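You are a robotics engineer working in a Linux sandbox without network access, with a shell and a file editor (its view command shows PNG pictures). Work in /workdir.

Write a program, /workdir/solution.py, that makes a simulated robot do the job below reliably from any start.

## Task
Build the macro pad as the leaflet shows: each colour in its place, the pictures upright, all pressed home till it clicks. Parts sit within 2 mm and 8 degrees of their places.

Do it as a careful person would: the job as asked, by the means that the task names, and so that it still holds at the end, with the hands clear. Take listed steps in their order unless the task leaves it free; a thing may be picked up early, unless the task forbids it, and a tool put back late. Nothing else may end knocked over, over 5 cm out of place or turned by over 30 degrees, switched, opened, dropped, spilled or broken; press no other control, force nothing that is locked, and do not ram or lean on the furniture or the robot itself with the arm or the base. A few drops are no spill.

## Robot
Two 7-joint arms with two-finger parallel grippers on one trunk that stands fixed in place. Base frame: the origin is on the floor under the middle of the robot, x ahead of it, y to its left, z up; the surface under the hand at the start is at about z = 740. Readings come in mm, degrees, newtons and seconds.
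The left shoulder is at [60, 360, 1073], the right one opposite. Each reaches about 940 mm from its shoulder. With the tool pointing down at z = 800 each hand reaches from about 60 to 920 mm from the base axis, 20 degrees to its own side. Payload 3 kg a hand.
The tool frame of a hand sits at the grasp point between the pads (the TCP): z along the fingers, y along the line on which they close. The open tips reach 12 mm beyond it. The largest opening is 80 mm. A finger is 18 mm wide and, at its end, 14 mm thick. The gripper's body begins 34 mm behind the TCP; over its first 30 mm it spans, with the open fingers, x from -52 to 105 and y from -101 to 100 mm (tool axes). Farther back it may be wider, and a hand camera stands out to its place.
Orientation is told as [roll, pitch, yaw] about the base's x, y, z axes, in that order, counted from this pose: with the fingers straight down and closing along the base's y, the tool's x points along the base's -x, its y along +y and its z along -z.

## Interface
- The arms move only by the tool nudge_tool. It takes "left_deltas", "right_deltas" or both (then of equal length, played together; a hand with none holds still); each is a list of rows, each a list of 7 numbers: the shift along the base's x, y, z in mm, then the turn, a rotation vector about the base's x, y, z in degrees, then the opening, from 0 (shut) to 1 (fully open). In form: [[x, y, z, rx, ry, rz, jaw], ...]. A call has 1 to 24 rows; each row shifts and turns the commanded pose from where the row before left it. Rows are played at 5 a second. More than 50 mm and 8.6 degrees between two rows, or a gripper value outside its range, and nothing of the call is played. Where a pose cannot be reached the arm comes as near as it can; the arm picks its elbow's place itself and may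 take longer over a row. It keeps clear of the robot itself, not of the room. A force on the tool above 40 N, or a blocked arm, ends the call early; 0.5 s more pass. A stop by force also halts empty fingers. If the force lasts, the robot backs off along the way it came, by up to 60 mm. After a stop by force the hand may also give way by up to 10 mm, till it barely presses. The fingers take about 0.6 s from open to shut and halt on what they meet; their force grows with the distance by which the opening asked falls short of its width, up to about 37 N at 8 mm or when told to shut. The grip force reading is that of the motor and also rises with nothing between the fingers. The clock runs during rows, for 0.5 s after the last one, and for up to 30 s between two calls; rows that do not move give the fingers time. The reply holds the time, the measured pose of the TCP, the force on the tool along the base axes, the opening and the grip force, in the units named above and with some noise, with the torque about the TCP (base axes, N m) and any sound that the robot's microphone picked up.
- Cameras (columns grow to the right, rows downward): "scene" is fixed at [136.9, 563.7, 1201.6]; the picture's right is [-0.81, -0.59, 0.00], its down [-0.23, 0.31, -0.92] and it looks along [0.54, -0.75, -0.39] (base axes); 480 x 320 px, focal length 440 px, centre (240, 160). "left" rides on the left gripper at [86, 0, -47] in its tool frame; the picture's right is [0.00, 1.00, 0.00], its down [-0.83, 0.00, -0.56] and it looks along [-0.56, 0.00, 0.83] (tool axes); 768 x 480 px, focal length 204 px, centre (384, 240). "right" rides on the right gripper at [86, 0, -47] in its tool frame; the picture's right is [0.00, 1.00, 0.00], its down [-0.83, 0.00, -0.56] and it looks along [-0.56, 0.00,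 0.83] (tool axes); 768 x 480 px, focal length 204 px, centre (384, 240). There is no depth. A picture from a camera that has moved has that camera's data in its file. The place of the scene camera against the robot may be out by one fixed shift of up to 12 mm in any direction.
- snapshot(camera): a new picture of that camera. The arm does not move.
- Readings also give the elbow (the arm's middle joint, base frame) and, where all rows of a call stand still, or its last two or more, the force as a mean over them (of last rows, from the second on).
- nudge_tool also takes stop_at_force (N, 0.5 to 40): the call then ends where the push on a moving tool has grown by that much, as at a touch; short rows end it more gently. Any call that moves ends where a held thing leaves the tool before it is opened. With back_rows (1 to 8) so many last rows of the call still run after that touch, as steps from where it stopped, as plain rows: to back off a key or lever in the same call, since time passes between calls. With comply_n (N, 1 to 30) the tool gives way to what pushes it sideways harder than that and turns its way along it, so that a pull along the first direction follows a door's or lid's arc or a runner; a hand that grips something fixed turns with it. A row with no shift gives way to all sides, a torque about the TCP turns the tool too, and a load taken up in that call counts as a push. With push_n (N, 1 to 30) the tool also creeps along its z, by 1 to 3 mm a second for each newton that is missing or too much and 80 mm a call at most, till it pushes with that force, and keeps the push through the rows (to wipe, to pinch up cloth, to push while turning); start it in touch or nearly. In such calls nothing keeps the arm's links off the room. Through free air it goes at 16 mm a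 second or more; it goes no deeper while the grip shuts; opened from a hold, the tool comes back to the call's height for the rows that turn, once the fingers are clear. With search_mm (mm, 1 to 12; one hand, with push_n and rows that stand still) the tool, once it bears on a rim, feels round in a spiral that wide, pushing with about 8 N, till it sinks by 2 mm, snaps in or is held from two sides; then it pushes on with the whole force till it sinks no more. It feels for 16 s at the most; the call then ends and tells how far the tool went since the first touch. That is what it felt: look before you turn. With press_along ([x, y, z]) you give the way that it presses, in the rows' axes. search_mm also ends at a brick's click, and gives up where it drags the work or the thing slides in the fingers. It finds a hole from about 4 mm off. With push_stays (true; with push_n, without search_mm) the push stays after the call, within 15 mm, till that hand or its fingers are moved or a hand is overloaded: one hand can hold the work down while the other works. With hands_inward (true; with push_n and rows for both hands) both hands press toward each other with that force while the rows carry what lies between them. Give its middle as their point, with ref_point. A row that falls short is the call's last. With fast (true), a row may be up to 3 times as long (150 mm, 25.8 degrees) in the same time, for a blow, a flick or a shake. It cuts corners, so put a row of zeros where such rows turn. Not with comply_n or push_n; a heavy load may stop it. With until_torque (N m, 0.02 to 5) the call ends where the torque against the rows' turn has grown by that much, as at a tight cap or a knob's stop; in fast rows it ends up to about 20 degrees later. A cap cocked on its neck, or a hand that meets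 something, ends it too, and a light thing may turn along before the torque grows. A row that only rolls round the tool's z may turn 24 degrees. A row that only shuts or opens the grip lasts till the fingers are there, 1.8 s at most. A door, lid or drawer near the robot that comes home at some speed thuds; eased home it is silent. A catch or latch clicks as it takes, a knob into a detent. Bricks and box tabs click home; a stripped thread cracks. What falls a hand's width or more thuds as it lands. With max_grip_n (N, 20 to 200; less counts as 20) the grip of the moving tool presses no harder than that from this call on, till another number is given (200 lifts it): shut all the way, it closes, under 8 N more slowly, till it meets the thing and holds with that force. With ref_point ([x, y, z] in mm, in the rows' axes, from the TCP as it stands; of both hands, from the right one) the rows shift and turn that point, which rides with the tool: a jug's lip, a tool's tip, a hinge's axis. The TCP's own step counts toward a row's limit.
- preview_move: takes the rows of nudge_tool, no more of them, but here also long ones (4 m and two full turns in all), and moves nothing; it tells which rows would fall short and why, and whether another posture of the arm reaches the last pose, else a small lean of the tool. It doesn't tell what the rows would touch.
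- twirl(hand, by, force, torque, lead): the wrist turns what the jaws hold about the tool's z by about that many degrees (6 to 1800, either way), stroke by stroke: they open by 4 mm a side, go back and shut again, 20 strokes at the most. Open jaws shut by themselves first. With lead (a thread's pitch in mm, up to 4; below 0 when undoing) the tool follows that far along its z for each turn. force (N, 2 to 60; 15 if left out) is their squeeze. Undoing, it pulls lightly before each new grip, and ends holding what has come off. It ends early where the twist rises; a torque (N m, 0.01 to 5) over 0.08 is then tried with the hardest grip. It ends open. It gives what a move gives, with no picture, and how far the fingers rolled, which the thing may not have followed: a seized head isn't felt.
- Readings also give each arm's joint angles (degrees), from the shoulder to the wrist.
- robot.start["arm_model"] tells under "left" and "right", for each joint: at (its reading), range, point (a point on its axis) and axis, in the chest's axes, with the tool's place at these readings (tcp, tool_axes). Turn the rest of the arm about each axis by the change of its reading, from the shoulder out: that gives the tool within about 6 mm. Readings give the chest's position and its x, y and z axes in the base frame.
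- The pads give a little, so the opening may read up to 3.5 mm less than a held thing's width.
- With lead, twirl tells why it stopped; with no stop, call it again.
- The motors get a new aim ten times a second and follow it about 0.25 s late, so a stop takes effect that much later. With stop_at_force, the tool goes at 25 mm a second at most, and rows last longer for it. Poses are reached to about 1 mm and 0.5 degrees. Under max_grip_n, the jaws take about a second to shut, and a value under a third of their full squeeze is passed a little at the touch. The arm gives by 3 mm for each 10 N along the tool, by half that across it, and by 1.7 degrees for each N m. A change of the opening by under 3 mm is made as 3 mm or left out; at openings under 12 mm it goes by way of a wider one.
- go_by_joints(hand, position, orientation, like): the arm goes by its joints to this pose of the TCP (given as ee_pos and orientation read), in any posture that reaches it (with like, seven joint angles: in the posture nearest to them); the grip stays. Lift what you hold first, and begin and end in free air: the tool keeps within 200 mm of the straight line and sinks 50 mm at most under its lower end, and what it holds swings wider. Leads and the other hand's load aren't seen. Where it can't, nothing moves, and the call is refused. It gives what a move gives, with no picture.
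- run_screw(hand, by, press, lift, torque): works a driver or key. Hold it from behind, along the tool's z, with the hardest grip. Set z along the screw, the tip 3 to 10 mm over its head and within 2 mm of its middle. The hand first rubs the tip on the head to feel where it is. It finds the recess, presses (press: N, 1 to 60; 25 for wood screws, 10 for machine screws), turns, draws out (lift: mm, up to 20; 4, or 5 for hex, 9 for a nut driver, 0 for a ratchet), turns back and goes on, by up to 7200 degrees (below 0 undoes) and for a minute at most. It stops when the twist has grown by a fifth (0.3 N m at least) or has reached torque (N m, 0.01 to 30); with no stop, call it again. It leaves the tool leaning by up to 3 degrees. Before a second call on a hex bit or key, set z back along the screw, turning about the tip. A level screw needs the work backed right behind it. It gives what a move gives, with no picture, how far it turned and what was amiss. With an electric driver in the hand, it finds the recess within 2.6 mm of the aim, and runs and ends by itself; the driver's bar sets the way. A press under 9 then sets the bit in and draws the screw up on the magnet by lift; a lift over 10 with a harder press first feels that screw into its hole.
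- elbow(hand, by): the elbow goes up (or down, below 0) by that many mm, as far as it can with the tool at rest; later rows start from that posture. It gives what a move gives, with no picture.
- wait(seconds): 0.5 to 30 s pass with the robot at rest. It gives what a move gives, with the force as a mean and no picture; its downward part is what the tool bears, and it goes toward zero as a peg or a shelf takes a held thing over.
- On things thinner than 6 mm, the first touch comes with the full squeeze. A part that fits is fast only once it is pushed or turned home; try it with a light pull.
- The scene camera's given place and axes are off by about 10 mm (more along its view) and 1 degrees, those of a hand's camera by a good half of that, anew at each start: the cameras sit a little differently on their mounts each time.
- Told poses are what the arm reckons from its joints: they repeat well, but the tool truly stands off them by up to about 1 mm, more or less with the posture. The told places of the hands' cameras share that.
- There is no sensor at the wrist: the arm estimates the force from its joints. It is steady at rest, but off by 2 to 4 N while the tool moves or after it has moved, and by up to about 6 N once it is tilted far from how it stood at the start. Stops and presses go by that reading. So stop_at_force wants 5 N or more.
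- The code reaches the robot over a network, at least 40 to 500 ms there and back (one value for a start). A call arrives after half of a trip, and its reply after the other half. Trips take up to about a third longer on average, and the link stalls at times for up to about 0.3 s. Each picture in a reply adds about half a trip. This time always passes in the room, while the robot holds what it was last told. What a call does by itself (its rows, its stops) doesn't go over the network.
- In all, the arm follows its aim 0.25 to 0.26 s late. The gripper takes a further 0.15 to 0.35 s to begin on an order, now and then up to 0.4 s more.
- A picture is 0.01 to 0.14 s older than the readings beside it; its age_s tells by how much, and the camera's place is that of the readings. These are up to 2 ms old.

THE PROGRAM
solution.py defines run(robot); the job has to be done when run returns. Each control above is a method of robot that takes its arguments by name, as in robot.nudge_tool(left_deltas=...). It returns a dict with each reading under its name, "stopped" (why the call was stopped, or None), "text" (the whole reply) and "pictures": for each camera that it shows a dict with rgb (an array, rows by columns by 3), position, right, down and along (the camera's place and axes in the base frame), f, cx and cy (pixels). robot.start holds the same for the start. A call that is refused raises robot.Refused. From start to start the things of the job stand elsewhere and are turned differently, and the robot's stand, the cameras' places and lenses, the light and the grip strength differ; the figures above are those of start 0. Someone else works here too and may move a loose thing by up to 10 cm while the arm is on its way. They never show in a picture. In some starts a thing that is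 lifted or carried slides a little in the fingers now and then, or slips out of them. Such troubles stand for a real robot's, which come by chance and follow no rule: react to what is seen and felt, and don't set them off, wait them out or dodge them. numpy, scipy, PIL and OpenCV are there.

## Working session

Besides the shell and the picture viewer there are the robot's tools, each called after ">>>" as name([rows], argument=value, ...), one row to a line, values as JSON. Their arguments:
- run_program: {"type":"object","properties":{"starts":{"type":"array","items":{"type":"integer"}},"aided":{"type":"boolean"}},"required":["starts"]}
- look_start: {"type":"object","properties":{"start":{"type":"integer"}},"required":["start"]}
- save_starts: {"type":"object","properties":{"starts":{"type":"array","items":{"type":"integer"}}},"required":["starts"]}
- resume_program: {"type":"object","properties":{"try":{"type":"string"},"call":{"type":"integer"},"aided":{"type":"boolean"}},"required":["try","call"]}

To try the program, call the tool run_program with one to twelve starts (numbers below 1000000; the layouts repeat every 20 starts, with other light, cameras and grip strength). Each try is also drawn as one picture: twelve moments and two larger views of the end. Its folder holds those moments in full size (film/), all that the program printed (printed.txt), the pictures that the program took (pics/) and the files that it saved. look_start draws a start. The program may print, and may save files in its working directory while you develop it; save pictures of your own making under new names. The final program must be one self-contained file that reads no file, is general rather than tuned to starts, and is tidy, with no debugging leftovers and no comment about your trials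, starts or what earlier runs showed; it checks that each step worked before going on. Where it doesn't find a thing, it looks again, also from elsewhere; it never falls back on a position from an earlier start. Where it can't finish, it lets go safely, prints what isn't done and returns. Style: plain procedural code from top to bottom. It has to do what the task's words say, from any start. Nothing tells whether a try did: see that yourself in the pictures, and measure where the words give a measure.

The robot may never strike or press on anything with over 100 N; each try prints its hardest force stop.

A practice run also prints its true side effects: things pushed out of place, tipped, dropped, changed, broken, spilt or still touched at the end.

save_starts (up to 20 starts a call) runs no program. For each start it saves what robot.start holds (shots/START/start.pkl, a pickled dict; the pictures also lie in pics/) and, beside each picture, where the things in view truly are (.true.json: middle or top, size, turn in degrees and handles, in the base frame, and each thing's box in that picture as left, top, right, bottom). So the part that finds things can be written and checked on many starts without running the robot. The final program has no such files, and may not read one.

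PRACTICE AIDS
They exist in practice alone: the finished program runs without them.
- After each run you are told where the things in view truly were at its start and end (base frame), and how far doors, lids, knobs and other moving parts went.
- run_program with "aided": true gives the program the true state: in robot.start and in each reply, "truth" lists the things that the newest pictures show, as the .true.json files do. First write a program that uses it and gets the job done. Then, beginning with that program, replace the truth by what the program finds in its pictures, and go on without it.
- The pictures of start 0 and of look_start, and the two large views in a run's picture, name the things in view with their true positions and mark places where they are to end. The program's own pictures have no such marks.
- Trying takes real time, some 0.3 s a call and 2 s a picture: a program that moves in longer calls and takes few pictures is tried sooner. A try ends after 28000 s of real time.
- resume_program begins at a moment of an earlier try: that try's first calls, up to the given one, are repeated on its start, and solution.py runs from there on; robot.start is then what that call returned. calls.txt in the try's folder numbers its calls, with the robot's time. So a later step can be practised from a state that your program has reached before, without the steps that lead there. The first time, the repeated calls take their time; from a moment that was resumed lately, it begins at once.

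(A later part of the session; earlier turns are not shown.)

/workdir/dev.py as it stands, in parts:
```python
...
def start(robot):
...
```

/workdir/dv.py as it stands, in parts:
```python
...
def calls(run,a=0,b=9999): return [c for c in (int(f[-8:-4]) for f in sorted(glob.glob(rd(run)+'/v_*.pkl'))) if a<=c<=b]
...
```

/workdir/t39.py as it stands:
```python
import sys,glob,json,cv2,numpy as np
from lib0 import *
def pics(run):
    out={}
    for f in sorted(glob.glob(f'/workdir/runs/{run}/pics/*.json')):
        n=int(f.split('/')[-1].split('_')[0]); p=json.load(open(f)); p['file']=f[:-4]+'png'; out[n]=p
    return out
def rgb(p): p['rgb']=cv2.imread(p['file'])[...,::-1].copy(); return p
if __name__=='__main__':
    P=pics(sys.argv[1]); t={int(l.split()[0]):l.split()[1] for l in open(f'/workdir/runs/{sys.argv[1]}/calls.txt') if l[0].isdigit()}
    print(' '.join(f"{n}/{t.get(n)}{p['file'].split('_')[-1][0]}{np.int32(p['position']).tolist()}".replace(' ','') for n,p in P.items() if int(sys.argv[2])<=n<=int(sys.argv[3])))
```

>>> run_program(starts=[406,427,448,469,490,411,432])

```text
start 406: the program ran to its end; ended at 1538 s after 869 calls; force stops 0; side effects: none; picture: runs/053_start406/film.png
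truly, at the start (base frame, mm): circuit board middle [603.0, 165.0, 775.0], turned -90.0 degrees; switch plate middle [701.0, 165.0, 761.0], turned -90.0 degrees; volume knob middle [796.0, -53.0, 748.0], turned 143.0 degrees; red switch middle [804.0, -274.0, 749.0], turned -112.0 degrees; orange play keycap middle [664.0, -292.0, 753.0], turned 47.0 degrees; yellow switch middle [781.0, -120.0, 748.0], turned -79.0 degrees; teal camera keycap middle [552.0, -4.0, 753.0], turned -136.0 degrees; blue switch middle [566.0, -56.0, 757.0], turned -27.0 degrees; white bell keycap middle [559.0, -99.0, 753.0], turned 72.0 degrees; green switch middle [531.0, -146.0, 749.0], turned 24.0 degrees; red microphone keycap middle [528.0, 58.0, 745.0], turned -42.0 degrees; white switch middle [530.0, -247.0, 748.0], turned 149.0 degrees; pink heart keycap middle [580.0, -288.0, 753.0], turned -156.0 degrees; purple switch middle [717.0, -105.0, 757.0], turned -37.0 degrees; black flash keycap middle [649.0, 123.0, 753.0], turned 5.0 degrees; macro pad base middle [630.0, -30.0, 760.0], turned -90.0 degrees
truly, at the end (base frame, mm): circuit board middle [629.0, -30.0, 777.0], turned -90.0 degrees; switch plate middle [630.0, -30.0, 768.0], turned -90.0 degrees; volume knob middle [629.0, -76.0, 785.0], turned -137.0 degrees; red switch middle [644.0, 16.0, 772.0], turned -89.0 degrees; orange play keycap middle [644.0, 16.0, 782.0], turned -90.0 degrees; yellow switch middle [645.0, -14.0, 772.0], turned -180.0 degrees; teal camera keycap middle [645.0, -14.0, 782.0], turned -90.0 degrees; blue switch middle [645.0, -44.0, 772.0], turned 0.0 degrees; white bell keycap middle [645.0, -44.0, 782.0], turned -89.0 degrees; green switch middle [614.0, 16.0, 772.0], turned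 90.0 degrees; red microphone keycap middle [614.0, 16.0, 782.0], turned -90.0 degrees; white switch middle [615.0, -14.0, 772.0], turned -90.0 degrees; pink heart keycap middle [615.0, -14.0, 782.0], turned -90.0 degrees; purple switch middle [615.0, -44.0, 772.0], turned 0.0 degrees; black flash keycap middle [615.0, -44.0, 782.0], turned -90.0 degrees; teal t-shirt middle [680.0, 720.0, 742.0], its own corners (two of the hem, then the upper outer ends) [[312.0, 969.0, 742.0], [313.0, 471.0, 742.0], [862.0, 358.0, 741.0], [861.0, 1083.0, 741.0]], the middle of its top edge [993.0, 720.0, 742.0], 100% lying open
The macro pad is built, with every part pressed home.

start 427: the program ran to its end; ended at 1446 s after 847 calls; force stops 0; side effects: none; picture: runs/053_start427/film.png
truly, at the start (base frame, mm): circuit board middle [553.0, 115.0, 775.0], turned -90.0 degrees; switch plate middle [651.0, 115.0, 761.0], turned -90.0 degrees; volume knob middle [710.0, -234.0, 756.0], turned -99.0 degrees; red switch middle [485.0, -193.0, 749.0], turned -10.0 degrees; orange play keycap middle [529.0, -267.0, 753.0], turned 116.0 degrees; yellow switch middle [748.0, -187.0, 749.0], turned 24.0 degrees; teal camera keycap middle [475.0, -295.0, 745.0], turned 174.0 degrees; blue switch middle [706.0, -336.0, 757.0], turned 102.0 degrees; white bell keycap middle [470.0, -118.0, 745.0], turned -4.0 degrees; green switch middle [563.0, -337.0, 757.0], turned 9.0 degrees; red microphone keycap middle [598.0, 40.0, 753.0], turned 87.0 degrees; white switch middle [745.0, -329.0, 749.0], turned -166.0 degrees; pink heart keycap middle [496.0, 63.0, 753.0], turned 2.0 degrees; purple switch middle [675.0, -183.0, 756.0], turned 106.0 degrees; black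 flash keycap middle [484.0, -84.0, 745.0], turned -81.0 degrees; macro pad base middle [580.0, -80.0, 760.0], turned -90.0 degrees
truly, at the end (base frame, mm): circuit board middle [579.0, -80.0, 777.0], turned -90.0 degrees; switch plate middle [580.0, -80.0, 768.0], turned -90.0 degrees; volume knob middle [579.0, -126.0, 785.0], turned -123.0 degrees; red switch middle [595.0, -34.0, 772.0], turned -91.0 degrees; orange play keycap middle [595.0, -34.0, 782.0], turned -90.0 degrees; yellow switch middle [595.0, -64.0, 772.0], turned 90.0 degrees; teal camera keycap middle [595.0, -64.0, 782.0], turned -90.0 degrees; blue switch middle [595.0, -94.0, 772.0], turned 89.0 degrees; white bell keycap middle [595.0, -94.0, 782.0], turned -90.0 degrees; red microphone keycap middle [565.0, -34.0, 782.0], turned -90.0 degrees; white switch middle [565.0, -64.0, 772.0], turned -90.0 degrees; pink heart keycap middle [565.0, -64.0, 782.0], turned -89.0 degrees; purple switch middle [565.0, -94.0, 772.0], turned 180.0 degrees; black flash keycap middle [565.0, -94.0, 782.0], turned -90.0 degrees; teal t-shirt middle [630.0, 670.0, 742.0], its own corners (two of the hem, then the upper outer ends) [[263.0, 919.0, 742.0], [263.0, 421.0, 742.0], [813.0, 308.0, 741.0], [812.0, 1032.0, 741.0]], the middle of its top edge [943.0, 670.0, 742.0], 100% lying open; blue lead middle [770.0, -861.0, 743.0]
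The yellow switch slipped out of the fingers and has to be found again.
The macro pad is built, with every part pressed home.

start 448: the program ran to its end; ended at 1224 s after 727 calls; force stops 0; side effects: none; picture: runs/053_start448/film.png
truly, at the start (base frame, mm): circuit board middle [553.0, 215.0, 775.0], turned -90.0 degrees; switch plate middle [651.0, 215.0, 761.0], turned -90.0 degrees; volume knob middle [652.0, 97.0, 756.0], turned -74.0 degrees; red switch middle [595.0, -82.0, 757.0], turned -20.0 degrees; orange play keycap middle [634.0, -240.0, 753.0], turned -109.0 degrees; yellow switch middle [733.0, -92.0, 749.0], turned -101.0 degrees; teal camera keycap middle [527.0, -110.0, 753.0], turned -180.0 degrees; blue switch middle [479.0, -25.0, 748.0], turned 174.0 degrees; white bell keycap middle [701.0, -215.0, 753.0], turned -30.0 degrees; green switch middle [475.0, -193.0, 749.0], turned -64.0 degrees; red microphone keycap middle [528.0, -244.0, 753.0], turned 87.0 degrees; white switch middle [586.0, -144.0, 757.0], turned 176.0 degrees; pink heart keycap middle [484.0, 51.0, 745.0], turned -176.0 degrees; purple switch middle [738.0, 97.0, 749.0], turned 9.0 degrees; black flash keycap middle [543.0, -164.0, 753.0], turned -47.0 degrees; macro pad base middle [580.0, 20.0, 760.0], turned -90.0 degrees
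truly, at the end (base frame, mm): circuit board middle [579.0, 20.0, 777.0], turned -90.0 degrees; switch plate middle [580.0, 20.0, 768.0], turned -90.0 degrees; volume knob middle [579.0, -26.0, 785.0], turned -79.0 degrees; red switch middle [595.0, 66.0, 772.0], turned 0.0 degrees; orange play keycap middle [595.0, 66.0, 782.0], turned -91.0 degrees; yellow switch middle [595.0, 36.0, 772.0], turned 0.0 degrees; teal camera keycap middle [595.0, 36.0, 782.0], turned -90.0 degrees; blue switch middle [595.0, 6.0, 772.0], turned 179.0 degrees; white bell keycap middle [595.0, 6.0, 782.0], turned -90.0 degrees; red microphone keycap middle [565.0, 66.0, 782.0], turned -90.0 degrees; white switch middle [565.0, 36.0, 772.0], turned -180.0 degrees; pink heart keycap middle [565.0, 36.0, 782.0], turned -90.0 degrees; purple switch middle [565.0, 6.0, 772.0], turned 0.0 degrees; black flash keycap middle [565.0, 6.0, 782.0], turned -90.0 degrees; teal t-shirt middle [630.0, 770.0, 742.0], its own corners (two of the hem, then the upper outer ends) [[262.0, 1019.0, 742.0], [263.0, 521.0, 742.0], [812.0, 408.0, 741.0], [811.0, 1133.0, 741.0]], the middle of its top edge [943.0, 770.0, 742.0], 100% lying open; blue lead middle [770.0, -761.0, 743.0]
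The macro pad is built, with every part pressed home.

start 469: the program ran to its end; ended at 2148 s after 1210 calls; force stops 0; side effects: none; picture: runs/053_start469/film.png
truly, at the start (base frame, mm): circuit board middle [553.0, 165.0, 775.0], turned -90.0 degrees; switch plate middle [651.0, 165.0, 761.0], turned -90.0 degrees; volume knob middle [682.0, 52.0, 756.0], turned 118.0 degrees; red switch middle [621.0, -181.0, 763.0], turned -54.0 degrees; orange play keycap middle [585.0, -183.0, 753.0], turned 130.0 degrees; yellow switch middle [747.0, -135.0, 749.0], turned 107.0 degrees; teal camera keycap middle [490.0, -259.0, 751.0], turned 69.0 degrees; blue switch middle [502.0, -59.0, 757.0], turned 59.0 degrees; white bell keycap middle [502.0, -14.0, 753.0], turned -168.0 degrees; green switch middle [537.0, -266.0, 757.0], turned 94.0 degrees; red microphone keycap middle [491.0, 55.0, 752.0], turned 119.0 degrees; white switch middle [564.0, -219.0, 757.0], turned 112.0 degrees; pink heart keycap middle [482.0, -170.0, 749.0], turned -111.0 degrees; purple switch middle [748.0, -24.0, 749.0], turned -16.0 degrees; black flash keycap middle [488.0, -120.0, 750.0], turned -95.0 degrees; macro pad base middle [580.0, -30.0, 760.0], turned -90.0 degrees
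truly, at the end (base frame, mm): circuit board middle [580.0, -30.0, 777.0], turned -90.0 degrees; switch plate middle [580.0, -30.0, 768.0], turned -90.0 degrees; volume knob middle [580.0, -76.0, 785.0], turned 39.0 degrees; red switch middle [595.0, 16.0, 772.0], turned -90.0 degrees; orange play keycap middle [595.0, 16.0, 782.0], turned -90.0 degrees; teal camera keycap middle [595.0, -14.0, 782.0], turned -90.0 degrees; white bell keycap middle [595.0, -44.0, 782.0], turned -90.0 degrees; red microphone keycap middle [565.0, 16.0, 782.0], turned -90.0 degrees; pink heart keycap middle [565.0, -14.0, 782.0], turned -87.0 degrees; purple switch middle [565.0, -44.0, 772.0], turned 0.0 degrees; black flash keycap middle [565.0, -44.0, 782.0], turned -90.0 degrees; teal t-shirt middle [630.0, 720.0, 742.0], its own corners (two of the hem, then the upper outer ends) [[262.0, 969.0, 742.0], [263.0, 471.0, 742.0], [812.0, 358.0, 741.0], [811.0, 1083.0, 741.0]], the middle of its top edge [943.0, 720.0, 742.0], 100% lying open; blue lead middle [770.0, -811.0, 743.0]; blue plug middle [874.0, -785.0, 747.0], turned -90.0 degrees
The blue switch slipped out of the fingers and has to be found again.
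The white switch slipped out of the fingers and has to be found again.
The white switch slipped out of the fingers and has to be found again.
The black flash keycap slipped out of the fingers and has to be found again.
The macro pad is built, with every part pressed home.

start 490: the program ran to its end; ended at 1613 s after 962 calls; force stops 1, the hardest at 40 N; side effects: none; picture: runs/053_start490/film.png
truly, at the start (base frame, mm): circuit board middle [603.0, 115.0, 775.0], turned -90.0 degrees; switch plate middle [701.0, 115.0, 761.0], turned -90.0 degrees; volume knob middle [751.0, -141.0, 756.0], turned 31.0 degrees; red switch middle [536.0, -196.0, 749.0], turned 87.0 degrees; orange play keycap middle [529.0, -156.0, 745.0], turned 3.0 degrees; yellow switch middle [756.0, -292.0, 757.0], turned -126.0 degrees; teal camera keycap middle [562.0, 9.0, 753.0], turned 176.0 degrees; blue switch middle [532.0, -339.0, 749.0], turned -57.0 degrees; white bell keycap middle [607.0, -210.0, 753.0], turned -96.0 degrees; green switch middle [637.0, -306.0, 757.0], turned -94.0 degrees; red microphone keycap middle [705.0, -338.0, 753.0], turned 113.0 degrees; white switch middle [507.0, -43.0, 748.0], turned -2.0 degrees; pink heart keycap middle [645.0, -245.0, 753.0], turned -178.0 degrees; purple switch middle [764.0, -3.0, 757.0], turned -47.0 degrees; black flash keycap middle [564.0, -158.0, 753.0], turned 32.0 degrees; macro pad base middle [630.0, -80.0, 760.0], turned -90.0 degrees
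truly, at the end (base frame, mm): circuit board middle [630.0, -80.0, 777.0], turned -90.0 degrees; switch plate middle [630.0, -80.0, 768.0], turned -90.0 degrees; volume knob middle [630.0, -126.0, 785.0], turned 43.0 degrees; orange play keycap middle [645.0, -34.0, 782.0], turned -90.0 degrees; yellow switch middle [645.0, -64.0, 772.0], turned -90.0 degrees; teal camera keycap middle [645.0, -64.0, 782.0], turned -90.0 degrees; blue switch middle [645.0, -94.0, 772.0], turned -90.0 degrees; white bell keycap middle [645.0, -94.0, 782.0], turned -90.0 degrees; green switch middle [615.0, -34.0, 772.0], turned -90.0 degrees; red microphone keycap middle [615.0, -34.0, 782.0], turned -91.0 degrees; white switch middle [615.0, -64.0, 772.0], turned 0.0 degrees; pink heart keycap middle [615.0, -64.0, 782.0], turned -91.0 degrees; purple switch middle [615.0, -94.0, 772.0], turned 0.0 degrees; black flash keycap middle [615.0, -94.0, 782.0], turned -90.0 degrees; teal t-shirt middle [680.0, 670.0, 742.0], its own corners (two of the hem, then the upper outer ends) [[313.0, 919.0, 742.0], [313.0, 421.0, 742.0], [863.0, 308.0, 741.0], [862.0, 1032.0, 741.0]], the middle of its top edge [993.0, 670.0, 742.0], 100% lying open
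The red switch slipped out of the fingers and has to be found again.
The macro pad is built, with every part pressed home.

start 411: the program ran to its end; ended at 1947 s after 913 calls; force stops 0; side effects: none; picture: runs/053_start411/film.png
truly, at the start (base frame, mm): circuit board middle [603.0, 315.0, 775.0], turned -90.0 degrees; switch plate middle [701.0, 315.0, 761.0], turned -90.0 degrees; volume knob middle [796.0, 185.0, 748.0], turned -17.0 degrees; red switch middle [528.0, -1.0, 748.0], turned 8.0 degrees; orange play keycap middle [579.0, 223.0, 753.0], turned 26.0 degrees; yellow switch middle [776.0, 235.0, 749.0], turned -18.0 degrees; teal camera keycap middle [644.0, -108.0, 753.0], turned -165.0 degrees; blue switch middle [562.0, 143.0, 757.0], turned -68.0 degrees; white bell keycap middle [564.0, 61.0, 753.0], turned 37.0 degrees; green switch middle [692.0, -144.0, 757.0], turned -80.0 degrees; red microphone keycap middle [599.0, -144.0, 753.0], turned 87.0 degrees; white switch middle [535.0, 104.0, 749.0], turned 22.0 degrees; pink heart keycap middle [597.0, -110.0, 753.0], turned -174.0 degrees; purple switch middle [781.0, -64.0, 749.0], turned -11.0 degrees; black flash keycap middle [612.0, 5.0, 753.0], turned 76.0 degrees; macro pad base middle [630.0, 120.0, 760.0], turned -90.0 degrees
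truly, at the end (base frame, mm): circuit board middle [629.0, 120.0, 777.0], turned -90.0 degrees; switch plate middle [629.0, 120.0, 768.0], turned -90.0 degrees; volume knob middle [629.0, 74.0, 785.0], turned -53.0 degrees; red switch middle [644.0, 166.0, 772.0], turned -90.0 degrees; orange play keycap middle [644.0, 166.0, 782.0], turned -90.0 degrees; yellow switch middle [644.0, 136.0, 772.0], turned -90.0 degrees; teal camera keycap middle [644.0, 136.0, 782.0], turned -90.0 degrees; blue switch middle [644.0, 106.0, 772.0], turned -90.0 degrees; white bell keycap middle [644.0, 106.0, 782.0], turned -90.0 degrees; green switch middle [614.0, 166.0, 772.0], turned -90.0 degrees; red microphone keycap middle [614.0, 166.0, 782.0], turned -89.0 degrees; white switch middle [614.0, 136.0, 772.0], turned 90.0 degrees; pink heart keycap middle [614.0, 136.0, 782.0], turned -90.0 degrees; purple switch middle [614.0, 106.0, 772.0], turned 0.0 degrees; black flash keycap middle [614.0, 106.0, 782.0], turned -90.0 degrees; blue lead middle [820.0, -661.0, 743.0]
The switch plate slipped out of the fingers and has to be found again.
The yellow switch slipped out of the fingers and has to be found again.
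The macro pad is built, with every part pressed home.

start 432: the program ran to its end; ended at 1976 s after 995 calls; force stops 0; side effects: none; picture: runs/053_start432/film.png
truly, at the start (base frame, mm): circuit board middle [653.0, 265.0, 775.0], turned -90.0 degrees; switch plate middle [751.0, 265.0, 761.0], turned -90.0 degrees; volume knob middle [776.0, -20.0, 756.0], turned -148.0 degrees; red switch middle [574.0, -108.0, 748.0], turned -104.0 degrees; orange play keycap middle [587.0, -67.0, 750.0], turned -170.0 degrees; yellow switch middle [838.0, 21.0, 748.0], turned -4.0 degrees; teal camera keycap middle [639.0, -155.0, 753.0], turned 92.0 degrees; blue switch middle [661.0, -63.0, 757.0], turned -89.0 degrees; white bell keycap middle [617.0, 53.0, 753.0], turned -138.0 degrees; green switch middle [849.0, -185.0, 749.0], turned 158.0 degrees; red microphone keycap middle [598.0, 132.0, 753.0], turned 6.0 degrees; white switch middle [694.0, -29.0, 757.0], turned -91.0 degrees; pink heart keycap middle [598.0, -28.0, 753.0], turned 92.0 degrees; purple switch middle [830.0, -81.0, 749.0], turned -173.0 degrees; black flash keycap middle [581.0, -185.0, 745.0], turned 122.0 degrees; macro pad base middle [680.0, 70.0, 760.0], turned -90.0 degrees
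truly, at the end (base frame, mm): circuit board middle [679.0, 71.0, 777.0], turned -90.0 degrees; switch plate middle [679.0, 71.0, 768.0], turned -90.0 degrees; volume knob middle [679.0, 25.0, 785.0], turned -4.0 degrees; orange play keycap middle [694.0, 117.0, 782.0], turned -90.0 degrees; teal camera keycap middle [694.0, 87.0, 782.0], turned -90.0 degrees; white bell keycap middle [694.0, 57.0, 782.0], turned -90.0 degrees; red microphone keycap middle [664.0, 117.0, 782.0], turned -90.0 degrees; white switch middle [664.0, 87.0, 772.0], turned -180.0 degrees; pink heart keycap middle [664.0, 87.0, 782.0], turned -90.0 degrees; purple switch middle [664.0, 57.0, 772.0], turned 180.0 degrees; black flash keycap middle [664.0, 57.0, 782.0], turned -90.0 degrees; teal t-shirt middle [730.0, 820.0, 742.0], its own corners (two of the hem, then the upper outer ends) [[362.0, 1069.0, 742.0], [363.0, 571.0, 742.0], [912.0, 458.0, 741.0], [911.0, 1183.0, 741.0]], the middle of its top edge [1043.0, 821.0, 742.0], 100% lying open; blue lead middle [870.0, -711.0, 743.0]
The macro pad is built, with every part pressed home.
```

```bash
cd /workdir; cut -d' ' -f4- runs/053_start490/calls.txt | sort | uniq -c; cat runs/053_start490/printed.txt; python3 t39.py 053_start490 60 2000 | sed 's#/[0-9.]*##g' | cut -c1-9000
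```

```text
    749 nudge_tool
    213 snapshot
The red switch slipped out of the fingers and has to be found again.
The macro pad is built, with every part pressed home.
62l[438,177,925] 64l[539,177,925] 67l[439,-3,924] 70l[538,-3,924] 72l[638,177,924] 74l[638,-4,924] 77l[738,177,924] 79l[737,-3,925] 85r[439,-334,924] 88r[539,-336,924] 90r[438,-154,925] 92r[539,-155,924] 95r[639,-335,924] 98r[640,-154,924] 1011Noner[649,-79,881] 1013Noner[580,-119,882] 101r[737,-336,924] 103r[739,-154,924] 106r[779,-180,848] 108r[780,-101,847] 110r[792,-42,848] 113r[792,37,847] 115r[593,51,848] 117r[594,-29,847] 120r[548,-3,847] 122r[547,-81,847] 124r[564,-110,848] 126r[563,-191,847] 129r[565,-155,847] 131r[566,-234,848] 133r[566,-214,847] 135r[566,-135,849] 138r[589,-117,847] 140r[590,-196,847] 142r[639,-163,847] 144r[640,-242,847] 147r[675,-204,848] 149r[675,-284,847] 151r[667,-266,847] 153r[665,-347,848] 156r[563,-378,847] 158r[564,-299,847] 160r[733,-296,848] 162r[734,-375,847] 165r[786,-333,847] 167r[786,-252,848] 169r[641,53,872] 171r[562,54,871] 174r[589,-111,874] 176r[669,-110,874] 191r[589,-111,874] 193r[669,-111,874] 208l[659,147,871] 210l[740,147,871] 213l[669,-47,880] 215l[589,-47,880] 230l[669,-47,879] 232l[589,-47,879] 252r[500,-379,845] 254r[501,-298,844] 270r[520,30,846] 272r[441,26,845] 274r[612,-55,868] 276r[614,-134,869] 293r[613,-134,868] 295r[614,-55,869] 306r[679,-26,821] 308r[734,-84,820] 324r[509,19,844] 326r[509,99,846] 329r[645,-53,869] 331r[645,-133,868] 352r[449,20,847] 354r[448,99,846] 356r[583,-54,868] 358r[584,-134,869] 380r[449,99,847] 382r[448,19,845] 384r[583,-54,868] 386r[584,-134,869] 402r[583,-55,869] 404r[584,-133,869] 415r[705,-292,854] 417r[769,-341,852] 419r[684,-94,869] 421r[605,-95,868] 437r[684,-94,868] 439r[605,-95,868] 455r[446,20,846] 457r[525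,38,847] 460l[605,0,867] 462l[684,-1,869] 478l[684,-2,869] 480l[604,0,868] 492l[548,-11,845] 494l[468,-7,845] 509l[453,52,846] 511l[399,-6,845] 513l[563,-69,869] 515l[621,-11,868] 531l[620,-11,869] 533l[564,-68,868] 546l[569,-155,846] 548l[564,-236,845] 563l[408,30,846] 565l[488,35,845] 567l[603,-1,868] 569l[684,0,869] 581l[444,182,924] 583l[544,183,925] 585l[444,1,925] 587l[544,3,925] 589l[643,183,924] 591l[643,3,925] 593l[744,183,924] 595l[744,2,924] 600r[444,-329,924] 602r[544,-330,924] 604r[444,-149,925] 606r[544,-149,924] 608r[644,-329,924] 612r[644,-149,924] 614r[743,-330,924] 616r[744,-149,924] 618r[502,-3,848] 620r[435,-49,848] 622r[412,-33,845] 624r[491,-29,845] 626r[603,-65,869] 628r[683,-65,868] 643r[604,-64,869] 645r[685,-65,868] 657r[648,-257,853] 659r[586,-308,852] 661r[563,-40,869] 663r[621,16,868] 678r[564,-40,869] 681r[621,16,868] 693r[581,-167,850] 695r[571,-246,849] 697r[685,-125,878] 699r[605,-125,879] 714r[684,-125,879] 717r[605,-126,879] 730r[585,-112,850] 732r[602,-190,850] 734r[598,-172,831] 736r[593,-151,831] 738r[588,-129,832] 740r[589,-129,831] 742r[593,-151,832] 744r[598,-172,832] 746r[558,-209,849] 748r[516,-140,850] 765r[448,49,842] 767r[498,-13,842] 770r[585,-54,881] 772r[583,-134,879] 787r[584,-54,879] 789r[584,-133,879] 803r[527,-29,849] 805r[534,51,850] 807r[606,-95,879] 809r[684,-95,879] 824r[684,-95,879] 826r[605,-95,879] 840r[674,-204,849] 842r[676,-284,849] 858r[442,-35,841] 860r[455,44,842] 862r[621,-14,878] 864r[565,-71,879] 880r[620,-15,878] 882r[565,-69,880] 896r[558,-115,840] 898r[561,-194,841] 900r[606,-65,879] 902r[684,-66,879] 918r[605,-65,879] 920r[684,-64,878] 933r[753,-351,850] 935r[680,-382,851] 952r[516,34,841] 954r[503,-44,842] 956r[608,-84,879] 958r[665,-27,878] 974Noner[609,-83,879] 976Noner[664,-27,879] 989Noner[681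,-87,820] 991Noner[754,-55,821] 993Noner[649,-79,883] 995Noner[580,-119,881]
```

View /workdir/runs/053_start490/film.png

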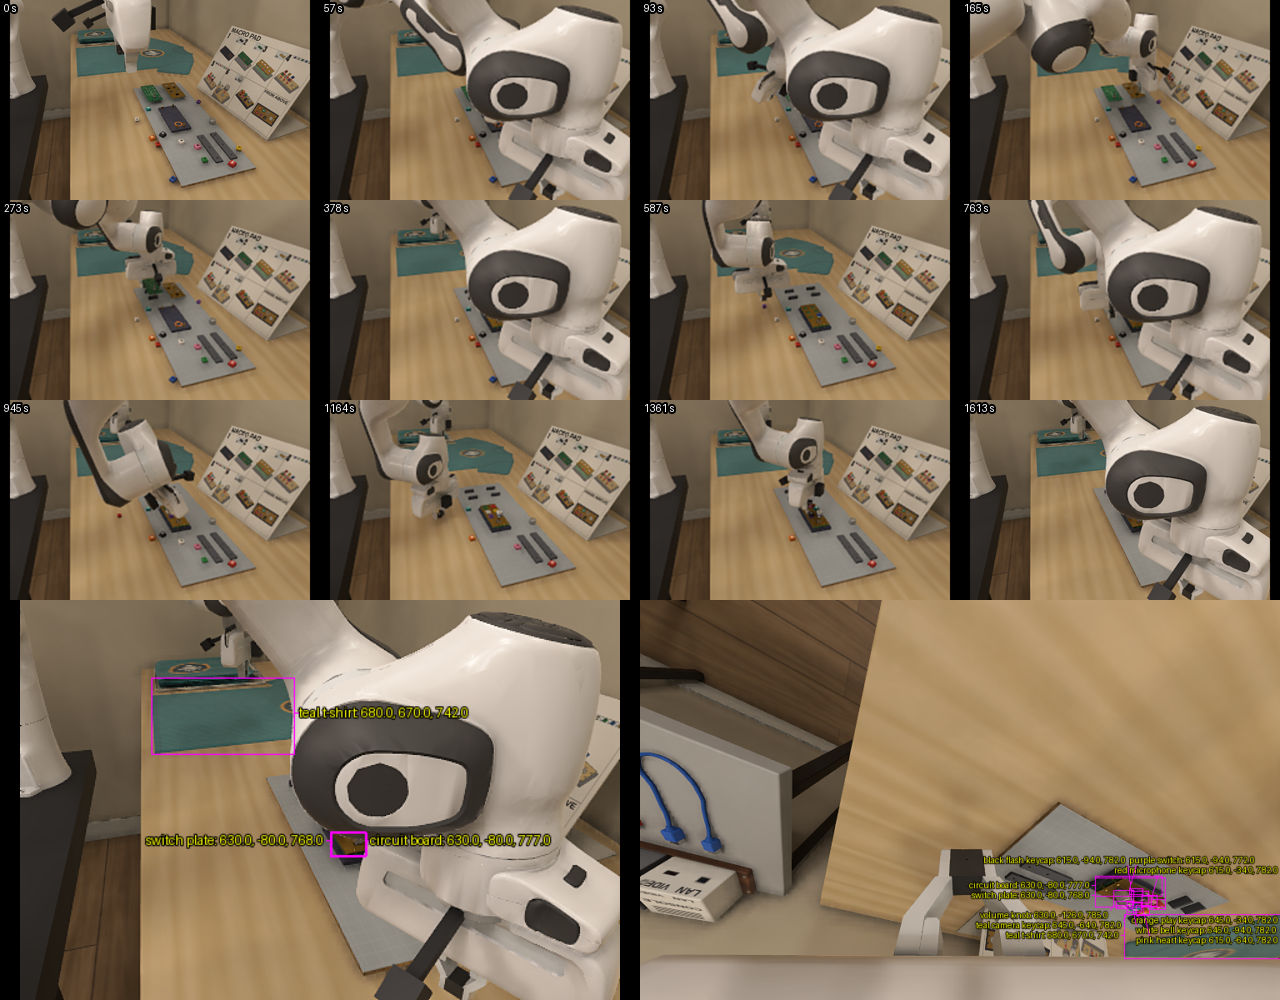

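```bash
cd /workdir && cat > t52.py <<'E'
from t39 import *
run=sys.argv[1]
P={n:p for n,p in pics(run).items() if n}
C=[l.split() for l in open(f'runs/{run}/calls.txt') if l[0].isdigit()]
ns=sorted(P); k=0; last=0; line=''; off=0
for c in C:
    dt=float(c[1])-last; last=float(c[1])
    if c[3]=='snapshot':
        p=P[ns[k]]; o=ns[k]-int(c[0]); k+=1
        if int(sys.argv[2])<=int(c[0])<=int(sys.argv[3]) and line.count(' ')>2:
            print(line,f'| {c[0]} pic{ns[k-1]} +{o-off}',p['file'].split('_')[-1][0],np.int32(p['position']).tolist())
        line=''; off=o
    else: line+=f' {dt:.1f}'
print(line)
E
python3 t52.py 053_start490 160 2000
```

```text
 3.8 2.2 1.5 2.0 1.4 1.6 2.1 1.8 2.6 1.4 1.3 1.8 1.6 | 161 pic191 +1 r [589, -111, 874]
 4.5 1.6 2.0 1.8 1.5 1.4 1.4 1.3 1.4 1.6 4.8 3.6 | 176 pic208 +2 l [659, 147, 871]
 2.9 2.2 1.5 1.8 1.4 1.5 3.2 1.8 2.6 1.3 1.4 1.8 1.6 | 196 pic230 +1 l [669, -47, 879]
 4.6 1.5 2.0 1.8 1.5 1.4 1.4 1.3 1.4 1.4 1.3 1.4 2.4 1.4 1.5 4.7 2.1 | 216 pic252 +2 r [500, -379, 845]
 2.4 2.2 1.5 1.8 1.4 1.6 4.3 2.4 2.4 1.4 1.3 1.6 2.2 4.2 | 233 pic270 +1 r [520, 30, 846]
 4.3 2.2 1.6 2.0 1.4 1.5 2.4 1.8 2.7 1.4 1.4 1.8 1.7 1.6 | 254 pic293 +2 r [613, -134, 868]
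 1.9 1.6 2.0 1.7 1.6 1.4 1.2 1.3 1.6 3.1 | 267 pic306 +0 r [679, -26, 821]
 2.1 2.2 1.5 1.8 1.4 1.5 3.0 2.1 2.2 1.2 1.3 1.6 2.0 3.6 | 284 pic324 +1 r [509, 19, 844]
 2.8 2.1 1.6 1.8 1.3 1.6 2.4 1.8 2.3 1.4 1.7 3.5 2.4 2.2 1.3 1.4 1.6 2.0 3.4 | 310 pic352 +1 r [449, 20, 847]
 2.9 2.2 1.5 2.2 1.4 1.6 2.3 1.8 2.3 1.4 1.7 3.5 2.4 2.2 1.3 1.4 1.6 2.2 3.3 | 336 pic380 +2 r [449, 99, 847]
 3.0 2.1 1.6 1.8 1.3 1.6 2.4 1.8 2.7 1.1 1.4 1.8 1.7 1.6 | 357 pic402 +1 r [583, -55, 869]
 1.9 1.5 2.0 1.8 1.6 1.3 1.3 1.4 1.5 2.6 | 370 pic415 +0 r [705, -292, 854]
 4.4 2.1 1.6 2.0 1.4 1.5 3.4 1.8 2.6 1.1 1.4 1.8 1.7 1.6 | 391 pic437 +1 r [684, -94, 868]
 2.6 2.2 1.6 1.7 1.4 1.5 2.5 2.4 2.1 1.4 1.4 1.5 2.2 3.1 | 408 pic455 +1 r [446, 20, 846]
 2.9 2.1 1.6 2.0 1.3 1.6 2.4 1.7 2.6 1.2 1.4 1.7 1.8 1.6 | 430 pic478 +1 l [684, -2, 869]
 1.7 1.6 1.9 1.8 1.6 1.4 1.1 1.4 1.6 1.8 | 443 pic492 +1 l [548, -11, 845]
 2.1 2.2 1.6 2.0 1.3 1.6 2.4 2.3 2.4 1.2 1.3 1.6 2.0 3.0 | 460 pic509 +0 l [453, 52, 846]
 3.0 2.1 1.6 1.8 1.3 1.6 2.2 1.8 2.5 1.2 1.4 1.7 2.2 1.6 | 481 pic531 +1 l [620, -11, 869]
 1.8 1.6 1.9 1.8 1.6 1.3 1.4 1.4 1.3 1.6 4.7 | 495 pic546 +1 l [569, -155, 846]
 2.4 2.1 1.6 2.0 1.3 1.6 3.7 2.1 2.4 1.4 1.4 1.5 2.0 1.8 | 512 pic563 +0 l [408, 30, 846]
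 2.9 2.2 1.5 2.0 2.3 1.2 1.6 2.0 0.9 3.4 | 529 pic581 +1 l [444, 182, 924]
 5.4 1.1 1.0 2.4 | 548 pic600 +0 r [444, -329, 924]
 2.7 2.2 1.5 1.8 1.4 1.6 2.1 1.8 2.6 1.3 1.4 1.8 1.8 1.5 | 590 pic643 +0 r [604, -64, 869]
 1.8 1.5 2.0 1.8 1.6 1.3 1.2 1.4 1.5 4.6 | 603 pic657 +1 r [648, -257, 853]
 2.9 2.2 1.6 1.7 1.4 1.6 3.4 1.8 2.5 1.4 1.4 1.7 2.0 1.6 | 624 pic678 +0 r [564, -40, 869]
 1.7 1.6 2.0 1.7 1.6 1.4 1.4 1.3 1.4 1.6 2.9 | 638 pic693 +0 r [581, -167, 850]
 4.1 2.2 1.6 1.7 1.4 1.6 2.8 1.7 2.6 1.4 1.3 1.8 2.0 1.6 | 659 pic714 +0 r [684, -125, 879]
 2.2 1.6 2.0 1.8 1.5 1.4 1.4 1.3 1.6 1.4 1.6 3.9 | 674 pic730 +0 r [585, -112, 850]
 2.6 2.2 1.5 1.8 1.4 1.5 3.5 2.4 2.1 1.2 1.4 1.6 2.1 5.4 3.0 | 708 pic765 +1 r [448, 49, 842]
 2.9 2.1 1.6 1.8 1.4 1.5 2.2 1.8 2.5 1.4 1.4 1.8 2.1 1.6 | 730 pic787 +0 r [584, -54, 879]
 2.1 1.6 2.0 1.7 1.6 1.4 1.3 1.4 1.6 1.4 1.5 1.6 | 745 pic803 +1 r [527, -29, 849]
 5.7 2.2 1.6 1.9 1.4 1.6 4.4 1.7 2.5 1.4 1.4 1.8 1.9 1.6 | 766 pic824 +0 r [684, -95, 879]
 2.1 1.6 2.0 1.7 1.6 1.4 1.3 1.4 1.6 1.4 1.5 4.6 | 781 pic840 +1 r [674, -204, 849]
 2.7 2.1 1.6 1.8 1.4 1.5 5.6 3.0 2.4 2.1 1.4 1.4 1.5 2.4 2.4 | 799 pic858 +0 r [442, -35, 841]
 2.7 2.2 1.6 1.7 1.4 1.6 2.2 1.7 2.8 1.4 1.3 1.8 2.4 1.6 | 820 pic880 +1 r [620, -15, 878]
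 2.2 1.6 2.0 1.7 1.6 1.4 1.3 1.4 1.6 1.4 1.5 5.4 2.0 | 836 pic896 +0 r [558, -115, 840]
 5.3 2.2 1.5 2.0 1.4 1.5 4.4 1.8 2.6 1.3 1.4 1.8 2.0 1.5 | 857 pic918 +1 r [605, -65, 879]
 3.2 1.5 2.0 1.8 1.6 1.3 1.4 1.4 1.5 1.4 1.6 2.8 | 872 pic933 +0 r [753, -351, 850]
 2.6 2.1 1.6 1.8 1.3 1.6 5.5 1.4 2.2 2.3 1.4 1.4 1.5 2.0 5.4 2.0 | 891 pic952 +0 r [516, 34, 841]
 2.5 2.2 1.6 1.8 1.3 1.6 2.2 1.8 2.7 1.2 1.4 1.7 2.4 1.6 | 912 pic974 +1 r [609, -83, 879]
 2.3 1.6 1.9 1.8 1.6 1.3 1.4 1.4 1.4 1.5 5.5 1.8 | 927 pic989 +0 r [681, -87, 820]
 2.3 2.2 1.5 1.8 1.4 1.5 2.0 1.8 2.6 1.1 1.4 2.0 2.1 1.6 | 948 pic1011 +1 r [649, -79, 881]
 3.1 1.6 2.0 1.8 1.5 1.4 1.4 1.3 1.6 1.4 1.6 3.3
```

```bash
cd /workdir && cat > solution.py <<'E'
def run(robot):
    print(robot.start['text'][:600])
E
grep -h -i 'press' runs/051*/log.txt | cut -c1-200 | head -12; sed -n 198,216p runs/053_start490/calls.txt | tr '\n' ';'
```

```text
 172   324 press True Fmax 14.3
 211   385 press True Fmax 20.4
 247   446 press True Fmax 9.7
 301   535 press True Fmax 8.4
 356   626 press True Fmax 10.5
 391   677 press True Fmax 8.2
 426   734 press True Fmax 9.5
 461   793 press True Fmax 8.9
 521   887 press True Fmax 16.6
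 575   969 press True Fmax 14.8
 612  1029 press True Fmax 15.1
 649  1091 press True Fmax 13.9
198 347.3 s snapshot;199 351.9 s nudge_tool;200 353.4 s nudge_tool;201 355.4 s nudge_tool;202 357.2 s nudge_tool;203 358.7 s nudge_tool;204 360.1 s nudge_tool;205 361.5 s nudge_tool;206 362.8 s nudge_tool;207 364.2 s nudge_tool;208 365.6 s nudge_tool;209 366.9 s nudge_tool;210 368.3 s nudge_tool;211 370.7 s nudge_tool;212 372.1 s nudge_tool;213 373.6 s nudge_tool;214 378.3 s nudge_tool;215 380.4 s nudge_tool;216 380.5 s snapshot;
```

>>> resume_program(try="053_start490", call=211)

```text
start 490: the program ran to its end; ended at 371 s after 0 calls; force stops 0; side effects: macro plate is still touched; picture: runs/054_start490/film.png
truly, at the start (base frame, mm): circuit board middle [603.0, 115.0, 775.0], turned -90.0 degrees; switch plate middle [701.0, 115.0, 761.0], turned -90.0 degrees; volume knob middle [751.0, -141.0, 756.0], turned 31.0 degrees; red switch middle [536.0, -196.0, 749.0], turned 87.0 degrees; orange play keycap middle [529.0, -156.0, 745.0], turned 3.0 degrees; yellow switch middle [756.0, -292.0, 757.0], turned -126.0 degrees; teal camera keycap middle [562.0, 9.0, 753.0], turned 176.0 degrees; blue switch middle [532.0, -339.0, 749.0], turned -57.0 degrees; white bell keycap middle [607.0, -210.0, 753.0], turned -96.0 degrees; green switch middle [637.0, -306.0, 757.0], turned -94.0 degrees; red microphone keycap middle [705.0, -338.0, 753.0], turned 113.0 degrees; white switch middle [507.0, -43.0, 748.0], turned -2.0 degrees; pink heart keycap middle [645.0, -245.0, 753.0], turned -178.0 degrees; purple switch middle [764.0, -3.0, 757.0], turned -47.0 degrees; black flash keycap middle [564.0, -158.0, 753.0], turned 32.0 degrees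; macro pad base middle [630.0, -80.0, 760.0], turned -90.0 degrees
truly, at the end (base frame, mm): circuit board middle [630.0, -80.0, 777.0], turned -90.0 degrees; switch plate middle [630.0, -80.0, 768.0], turned -90.0 degrees; volume knob middle [751.0, -141.0, 756.0], turned 31.0 degrees; red switch middle [536.0, -196.0, 749.0], turned 87.0 degrees; orange play keycap middle [529.0, -156.0, 745.0], turned 3.0 degrees; yellow switch middle [756.0, -292.0, 757.0], turned -126.0 degrees; teal camera keycap middle [562.0, 9.0, 753.0], turned 176.0 degrees; blue switch middle [532.0, -339.0, 749.0], turned -57.0 degrees; white bell keycap middle [607.0, -210.0, 753.0], turned -96.0 degrees; green switch middle [637.0, -306.0, 757.0], turned -94.0 degrees; red microphone keycap middle [705.0, -338.0, 753.0], turned 113.0 degrees; white switch middle [507.0, -43.0, 748.0], turned -2.0 degrees; pink heart keycap middle [645.0, -245.0, 753.0], turned -178.0 degrees; purple switch middle [764.0, -3.0, 757.0], turned -47.0 degrees; black flash keycap middle [564.0, -158.0, 753.0], turned 32.0 degrees; macro pad base middle [630.0, -80.0, 760.0], turned -90.0 degrees
time: 370.7
left_ee_pos: [629.7, -81.4, 782.2]
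left_orientation: [-0.3, 0.1, -89.8]
left_contact_force: [1.3, 0.8, 1.4]
left_ft_torque: [-0.07, 0.07, 0.0]
left_gripper_width: 0.0
left_finger_force: 11.2
left_joint angles: [30.3, 53.2, 9.5, 81.4, -10.4, 46.6, -46.6]
left_elbow: [314.4, 195.9, 1196.9]
right_ee_pos: [559.4, -519.3, 900.4]
right_orientation: [-0.2, 0.6, 29.8]
right_contact_force: [-0.3, -0.5, -0.3]
right_ft_torque: [0.03, -0.16, -0.14]
right_gripper_width: 0.0
right_finger_force: 7.7
right_joint angles: [-31.6, 11.5, 13.9, 132.2, -5.5, 37.0, -43.4]
right_elbow: [190.9, -416.9, 136
```

```bash
cd /workdir && cat > solution.py <<'E'
def run(robot):
    s=robot.start
    print('stopped:',s.get('stopped'),'|',s['left_ee_pos'],s['left_contact_force'],'|',[l for l in s['text'].split('\n') if not l.startswith(('left_','right_','chest'))])
E
grep -h 'press True' runs/0[3-5]*/log.txt | awk '{print $NF}' | sort -n | awk '{a[int($1/4)*4]++} END{for(k in a) print k,a[k]}' | sort -n | tr '\n' ';'; echo; for f in runs/0[3-5]*/log.txt; do grep 'press ' $f | sed -n 2p | awk '{printf "%s/%s ", $4, $NF}'; done
```

```text
4 5;8 131;12 129;16 80;20 23;24 1;
True/23.6 True/23.7 True/19.3 True/21.0 True/20.9 True/21.2 True/22.2 True/23.1 True/22.6 True/21.1 True/21.8 True/19.9 True/21.6 True/23.1 True/19.4 True/21.6 True/21.8 True/21.5 True/21.4 True/20.9 True/19.7 True/20.4 True/22.1 True/25.4 True/22.2 True/22.2 True/19.6 
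```

>>> resume_program(try="053_start490", call=211)

```text
start 490: the program ran to its end; ended at 371 s after 0 calls; force stops 0; side effects: macro plate is still touched; picture: runs/055_start490/film.png
truly, at the start (base frame, mm): circuit board middle [603.0, 115.0, 775.0], turned -90.0 degrees; switch plate middle [701.0, 115.0, 761.0], turned -90.0 degrees; volume knob middle [751.0, -141.0, 756.0], turned 31.0 degrees; red switch middle [536.0, -196.0, 749.0], turned 87.0 degrees; orange play keycap middle [529.0, -156.0, 745.0], turned 3.0 degrees; yellow switch middle [756.0, -292.0, 757.0], turned -126.0 degrees; teal camera keycap middle [562.0, 9.0, 753.0], turned 176.0 degrees; blue switch middle [532.0, -339.0, 749.0], turned -57.0 degrees; white bell keycap middle [607.0, -210.0, 753.0], turned -96.0 degrees; green switch middle [637.0, -306.0, 757.0], turned -94.0 degrees; red microphone keycap middle [705.0, -338.0, 753.0], turned 113.0 degrees; white switch middle [507.0, -43.0, 748.0], turned -2.0 degrees; pink heart keycap middle [645.0, -245.0, 753.0], turned -178.0 degrees; purple switch middle [764.0, -3.0, 757.0], turned -47.0 degrees; black flash keycap middle [564.0, -158.0, 753.0], turned 32.0 degrees; macro pad base middle [630.0, -80.0, 760.0], turned -90.0 degrees
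truly, at the end (base frame, mm): circuit board middle [630.0, -80.0, 777.0], turned -90.0 degrees; switch plate middle [630.0, -80.0, 768.0], turned -90.0 degrees; volume knob middle [751.0, -141.0, 756.0], turned 31.0 degrees; red switch middle [536.0, -196.0, 749.0], turned 87.0 degrees; orange play keycap middle [529.0, -156.0, 745.0], turned 3.0 degrees; yellow switch middle [756.0, -292.0, 757.0], turned -126.0 degrees; teal camera keycap middle [562.0, 9.0, 753.0], turned 176.0 degrees; blue switch middle [532.0, -339.0, 749.0], turned -57.0 degrees; white bell keycap middle [607.0, -210.0, 753.0], turned -96.0 degrees; green switch middle [637.0, -306.0, 757.0], turned -94.0 degrees; red microphone keycap middle [705.0, -338.0, 753.0], turned 113.0 degrees; white switch middle [507.0, -43.0, 748.0], turned -2.0 degrees; pink heart keycap middle [645.0, -245.0, 753.0], turned -178.0 degrees; purple switch middle [764.0, -3.0, 757.0], turned -47.0 degrees; black flash keycap middle [564.0, -158.0, 753.0], turned 32.0 degrees; macro pad base middle [630.0, -80.0, 760.0], turned -90.0 degrees
stopped: None | [629.7, -81.4, 782.2] [1.3, 0.8, 1.4] | ['time: 370.7', "left joints allow a turn about the tool's z of: [180.0, -190.0]"]
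```

>>> resume_program(try="053_start490", call=523)

```text
start 490: the program ran to its end; ended at 893 s after 0 calls; force stops 1, the hardest at 40 N; side effects: macro switch0 is still touched; picture: runs/056_start490/film.png
truly, at the start (base frame, mm): circuit board middle [603.0, 115.0, 775.0], turned -90.0 degrees; switch plate middle [701.0, 115.0, 761.0], turned -90.0 degrees; volume knob middle [751.0, -141.0, 756.0], turned 31.0 degrees; red switch middle [536.0, -196.0, 749.0], turned 87.0 degrees; orange play keycap middle [529.0, -156.0, 745.0], turned 3.0 degrees; yellow switch middle [756.0, -292.0, 757.0], turned -126.0 degrees; teal camera keycap middle [562.0, 9.0, 753.0], turned 176.0 degrees; blue switch middle [532.0, -339.0, 749.0], turned -57.0 degrees; white bell keycap middle [607.0, -210.0, 753.0], turned -96.0 degrees; green switch middle [637.0, -306.0, 757.0], turned -94.0 degrees; red microphone keycap middle [705.0, -338.0, 753.0], turned 113.0 degrees; white switch middle [507.0, -43.0, 748.0], turned -2.0 degrees; pink heart keycap middle [645.0, -245.0, 753.0], turned -178.0 degrees; purple switch middle [764.0, -3.0, 757.0], turned -47.0 degrees; black flash keycap middle [564.0, -158.0, 753.0], turned 32.0 degrees; macro pad base middle [630.0, -80.0, 760.0], turned -90.0 degrees
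truly, at the end (base frame, mm): circuit board middle [630.0, -80.0, 777.0], turned -90.0 degrees; switch plate middle [630.0, -80.0, 768.0], turned -90.0 degrees; volume knob middle [751.0, -141.0, 756.0], turned 31.0 degrees; red switch middle [451.0, 0.0, 749.0], turned -177.0 degrees; orange play keycap middle [529.0, -156.0, 745.0], turned 3.0 degrees; yellow switch middle [645.0, -64.0, 772.0], turned -90.0 degrees; teal camera keycap middle [562.0, 9.0, 753.0], turned 176.0 degrees; blue switch middle [645.0, -94.0, 772.0], turned -90.0 degrees; white bell keycap middle [607.0, -210.0, 753.0], turned -96.0 degrees; green switch middle [637.0, -306.0, 757.0], turned -94.0 degrees; red microphone keycap middle [705.0, -338.0, 753.0], turned 113.0 degrees; white switch middle [615.0, -64.0, 772.0], turned 0.0 degrees; pink heart keycap middle [645.0, -245.0, 753.0], turned -179.0 degrees; purple switch middle [615.0, -94.0, 772.0], turned 0.0 degrees; black flash keycap middle [564.0, -158.0, 753.0], turned 32.0 degrees; macro pad base middle [630.0, -80.0, 760.0], turned -90.0 degrees
stopped: stopped in row 4 (left hand): the held thing left the tool; the commanded pose is now the measured one | [450.5, -0.6, 766.0] [0.9, 0.6, 1.3] | ['time: 892.9', "left joints allow a turn about the tool's z of: [210.0, -200.0]", 'stops so far: 1, the hardest at 40 N', 'stopped in row 4 (left hand): the held thing left the tool; the commanded pose is now the measured one']
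```

```bash
cd /workdir; sed -n '286,310p' runs/053_start490/calls.txt | awk '{printf "%s:%s:%s ", $1,$2,substr($4,1,1)}'
```

```text
286:498.9:s 287:503.8:n 288:503.9:s 289:505.7:n 290:505.8:s 291:508.6:n 292:510.7:n 293:512.3:n 294:514.1:n 295:515.4:n 296:517.0:n 297:519.4:n 298:521.2:n 299:523.5:n 300:524.9:n 301:526.6:n 302:530.1:n 303:532.5:n 304:534.7:n 305:536.0:n 306:537.4:n 307:539.0:n 308:541.0:n 309:544.4:n 310:544.4:s 
```

>>> resume_program(try="053_start490", call=325)

```text
start 490: the program ran to its end; ended at 569 s after 0 calls; force stops 0; side effects: macro switch5 is still touched; picture: runs/057_start490/film.png
truly, at the start (base frame, mm): circuit board middle [603.0, 115.0, 775.0], turned -90.0 degrees; switch plate middle [701.0, 115.0, 761.0], turned -90.0 degrees; volume knob middle [751.0, -141.0, 756.0], turned 31.0 degrees; red switch middle [536.0, -196.0, 749.0], turned 87.0 degrees; orange play keycap middle [529.0, -156.0, 745.0], turned 3.0 degrees; yellow switch middle [756.0, -292.0, 757.0], turned -126.0 degrees; teal camera keycap middle [562.0, 9.0, 753.0], turned 176.0 degrees; blue switch middle [532.0, -339.0, 749.0], turned -57.0 degrees; white bell keycap middle [607.0, -210.0, 753.0], turned -96.0 degrees; green switch middle [637.0, -306.0, 757.0], turned -94.0 degrees; red microphone keycap middle [705.0, -338.0, 753.0], turned 113.0 degrees; white switch middle [507.0, -43.0, 748.0], turned -2.0 degrees; pink heart keycap middle [645.0, -245.0, 753.0], turned -178.0 degrees; purple switch middle [764.0, -3.0, 757.0], turned -47.0 degrees; black flash keycap middle [564.0, -158.0, 753.0], turned 32.0 degrees; macro pad base middle [630.0, -80.0, 760.0], turned -90.0 degrees
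truly, at the end (base frame, mm): circuit board middle [630.0, -80.0, 777.0], turned -90.0 degrees; switch plate middle [630.0, -80.0, 768.0], turned -90.0 degrees; volume knob middle [751.0, -141.0, 756.0], turned 31.0 degrees; red switch middle [536.0, -196.0, 749.0], turned 87.0 degrees; orange play keycap middle [529.0, -156.0, 745.0], turned 3.0 degrees; yellow switch middle [756.0, -292.0, 757.0], turned -126.0 degrees; teal camera keycap middle [562.0, 9.0, 753.0], turned 176.0 degrees; blue switch middle [645.0, -94.0, 772.0], turned -90.0 degrees; white bell keycap middle [607.0, -210.0, 753.0], turned -96.0 degrees; green switch middle [637.0, -306.0, 757.0], turned -94.0 degrees; red microphone keycap middle [705.0, -338.0, 753.0], turned 113.0 degrees; white switch middle [507.0, -43.0, 748.0], turned -2.0 degrees; pink heart keycap middle [645.0, -245.0, 753.0], turned -178.0 degrees; purple switch middle [616.0, -94.0, 776.0], turned -90.0 degrees; black flash keycap middle [564.0, -158.0, 753.0], turned 32.0 degrees; macro pad base middle [630.0, -80.0, 760.0], turned -90.0 degrees
stopped: stopped in row 9 (right hand): the force on the tool changed by as much as was asked; the commanded pose now lies on the row's line, as far along as the tool got | [559.5, 519.7, 899.9] [1.2, -1.4, -0.1] | ['time: 569.2', "right joints allow a turn about the tool's z of: [130.0, -270.0]", "stopped in row 9 (right hand): the force on the tool changed by as much as was asked; the commanded pose now lies on the row's line, as far along as the tool got"]
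```

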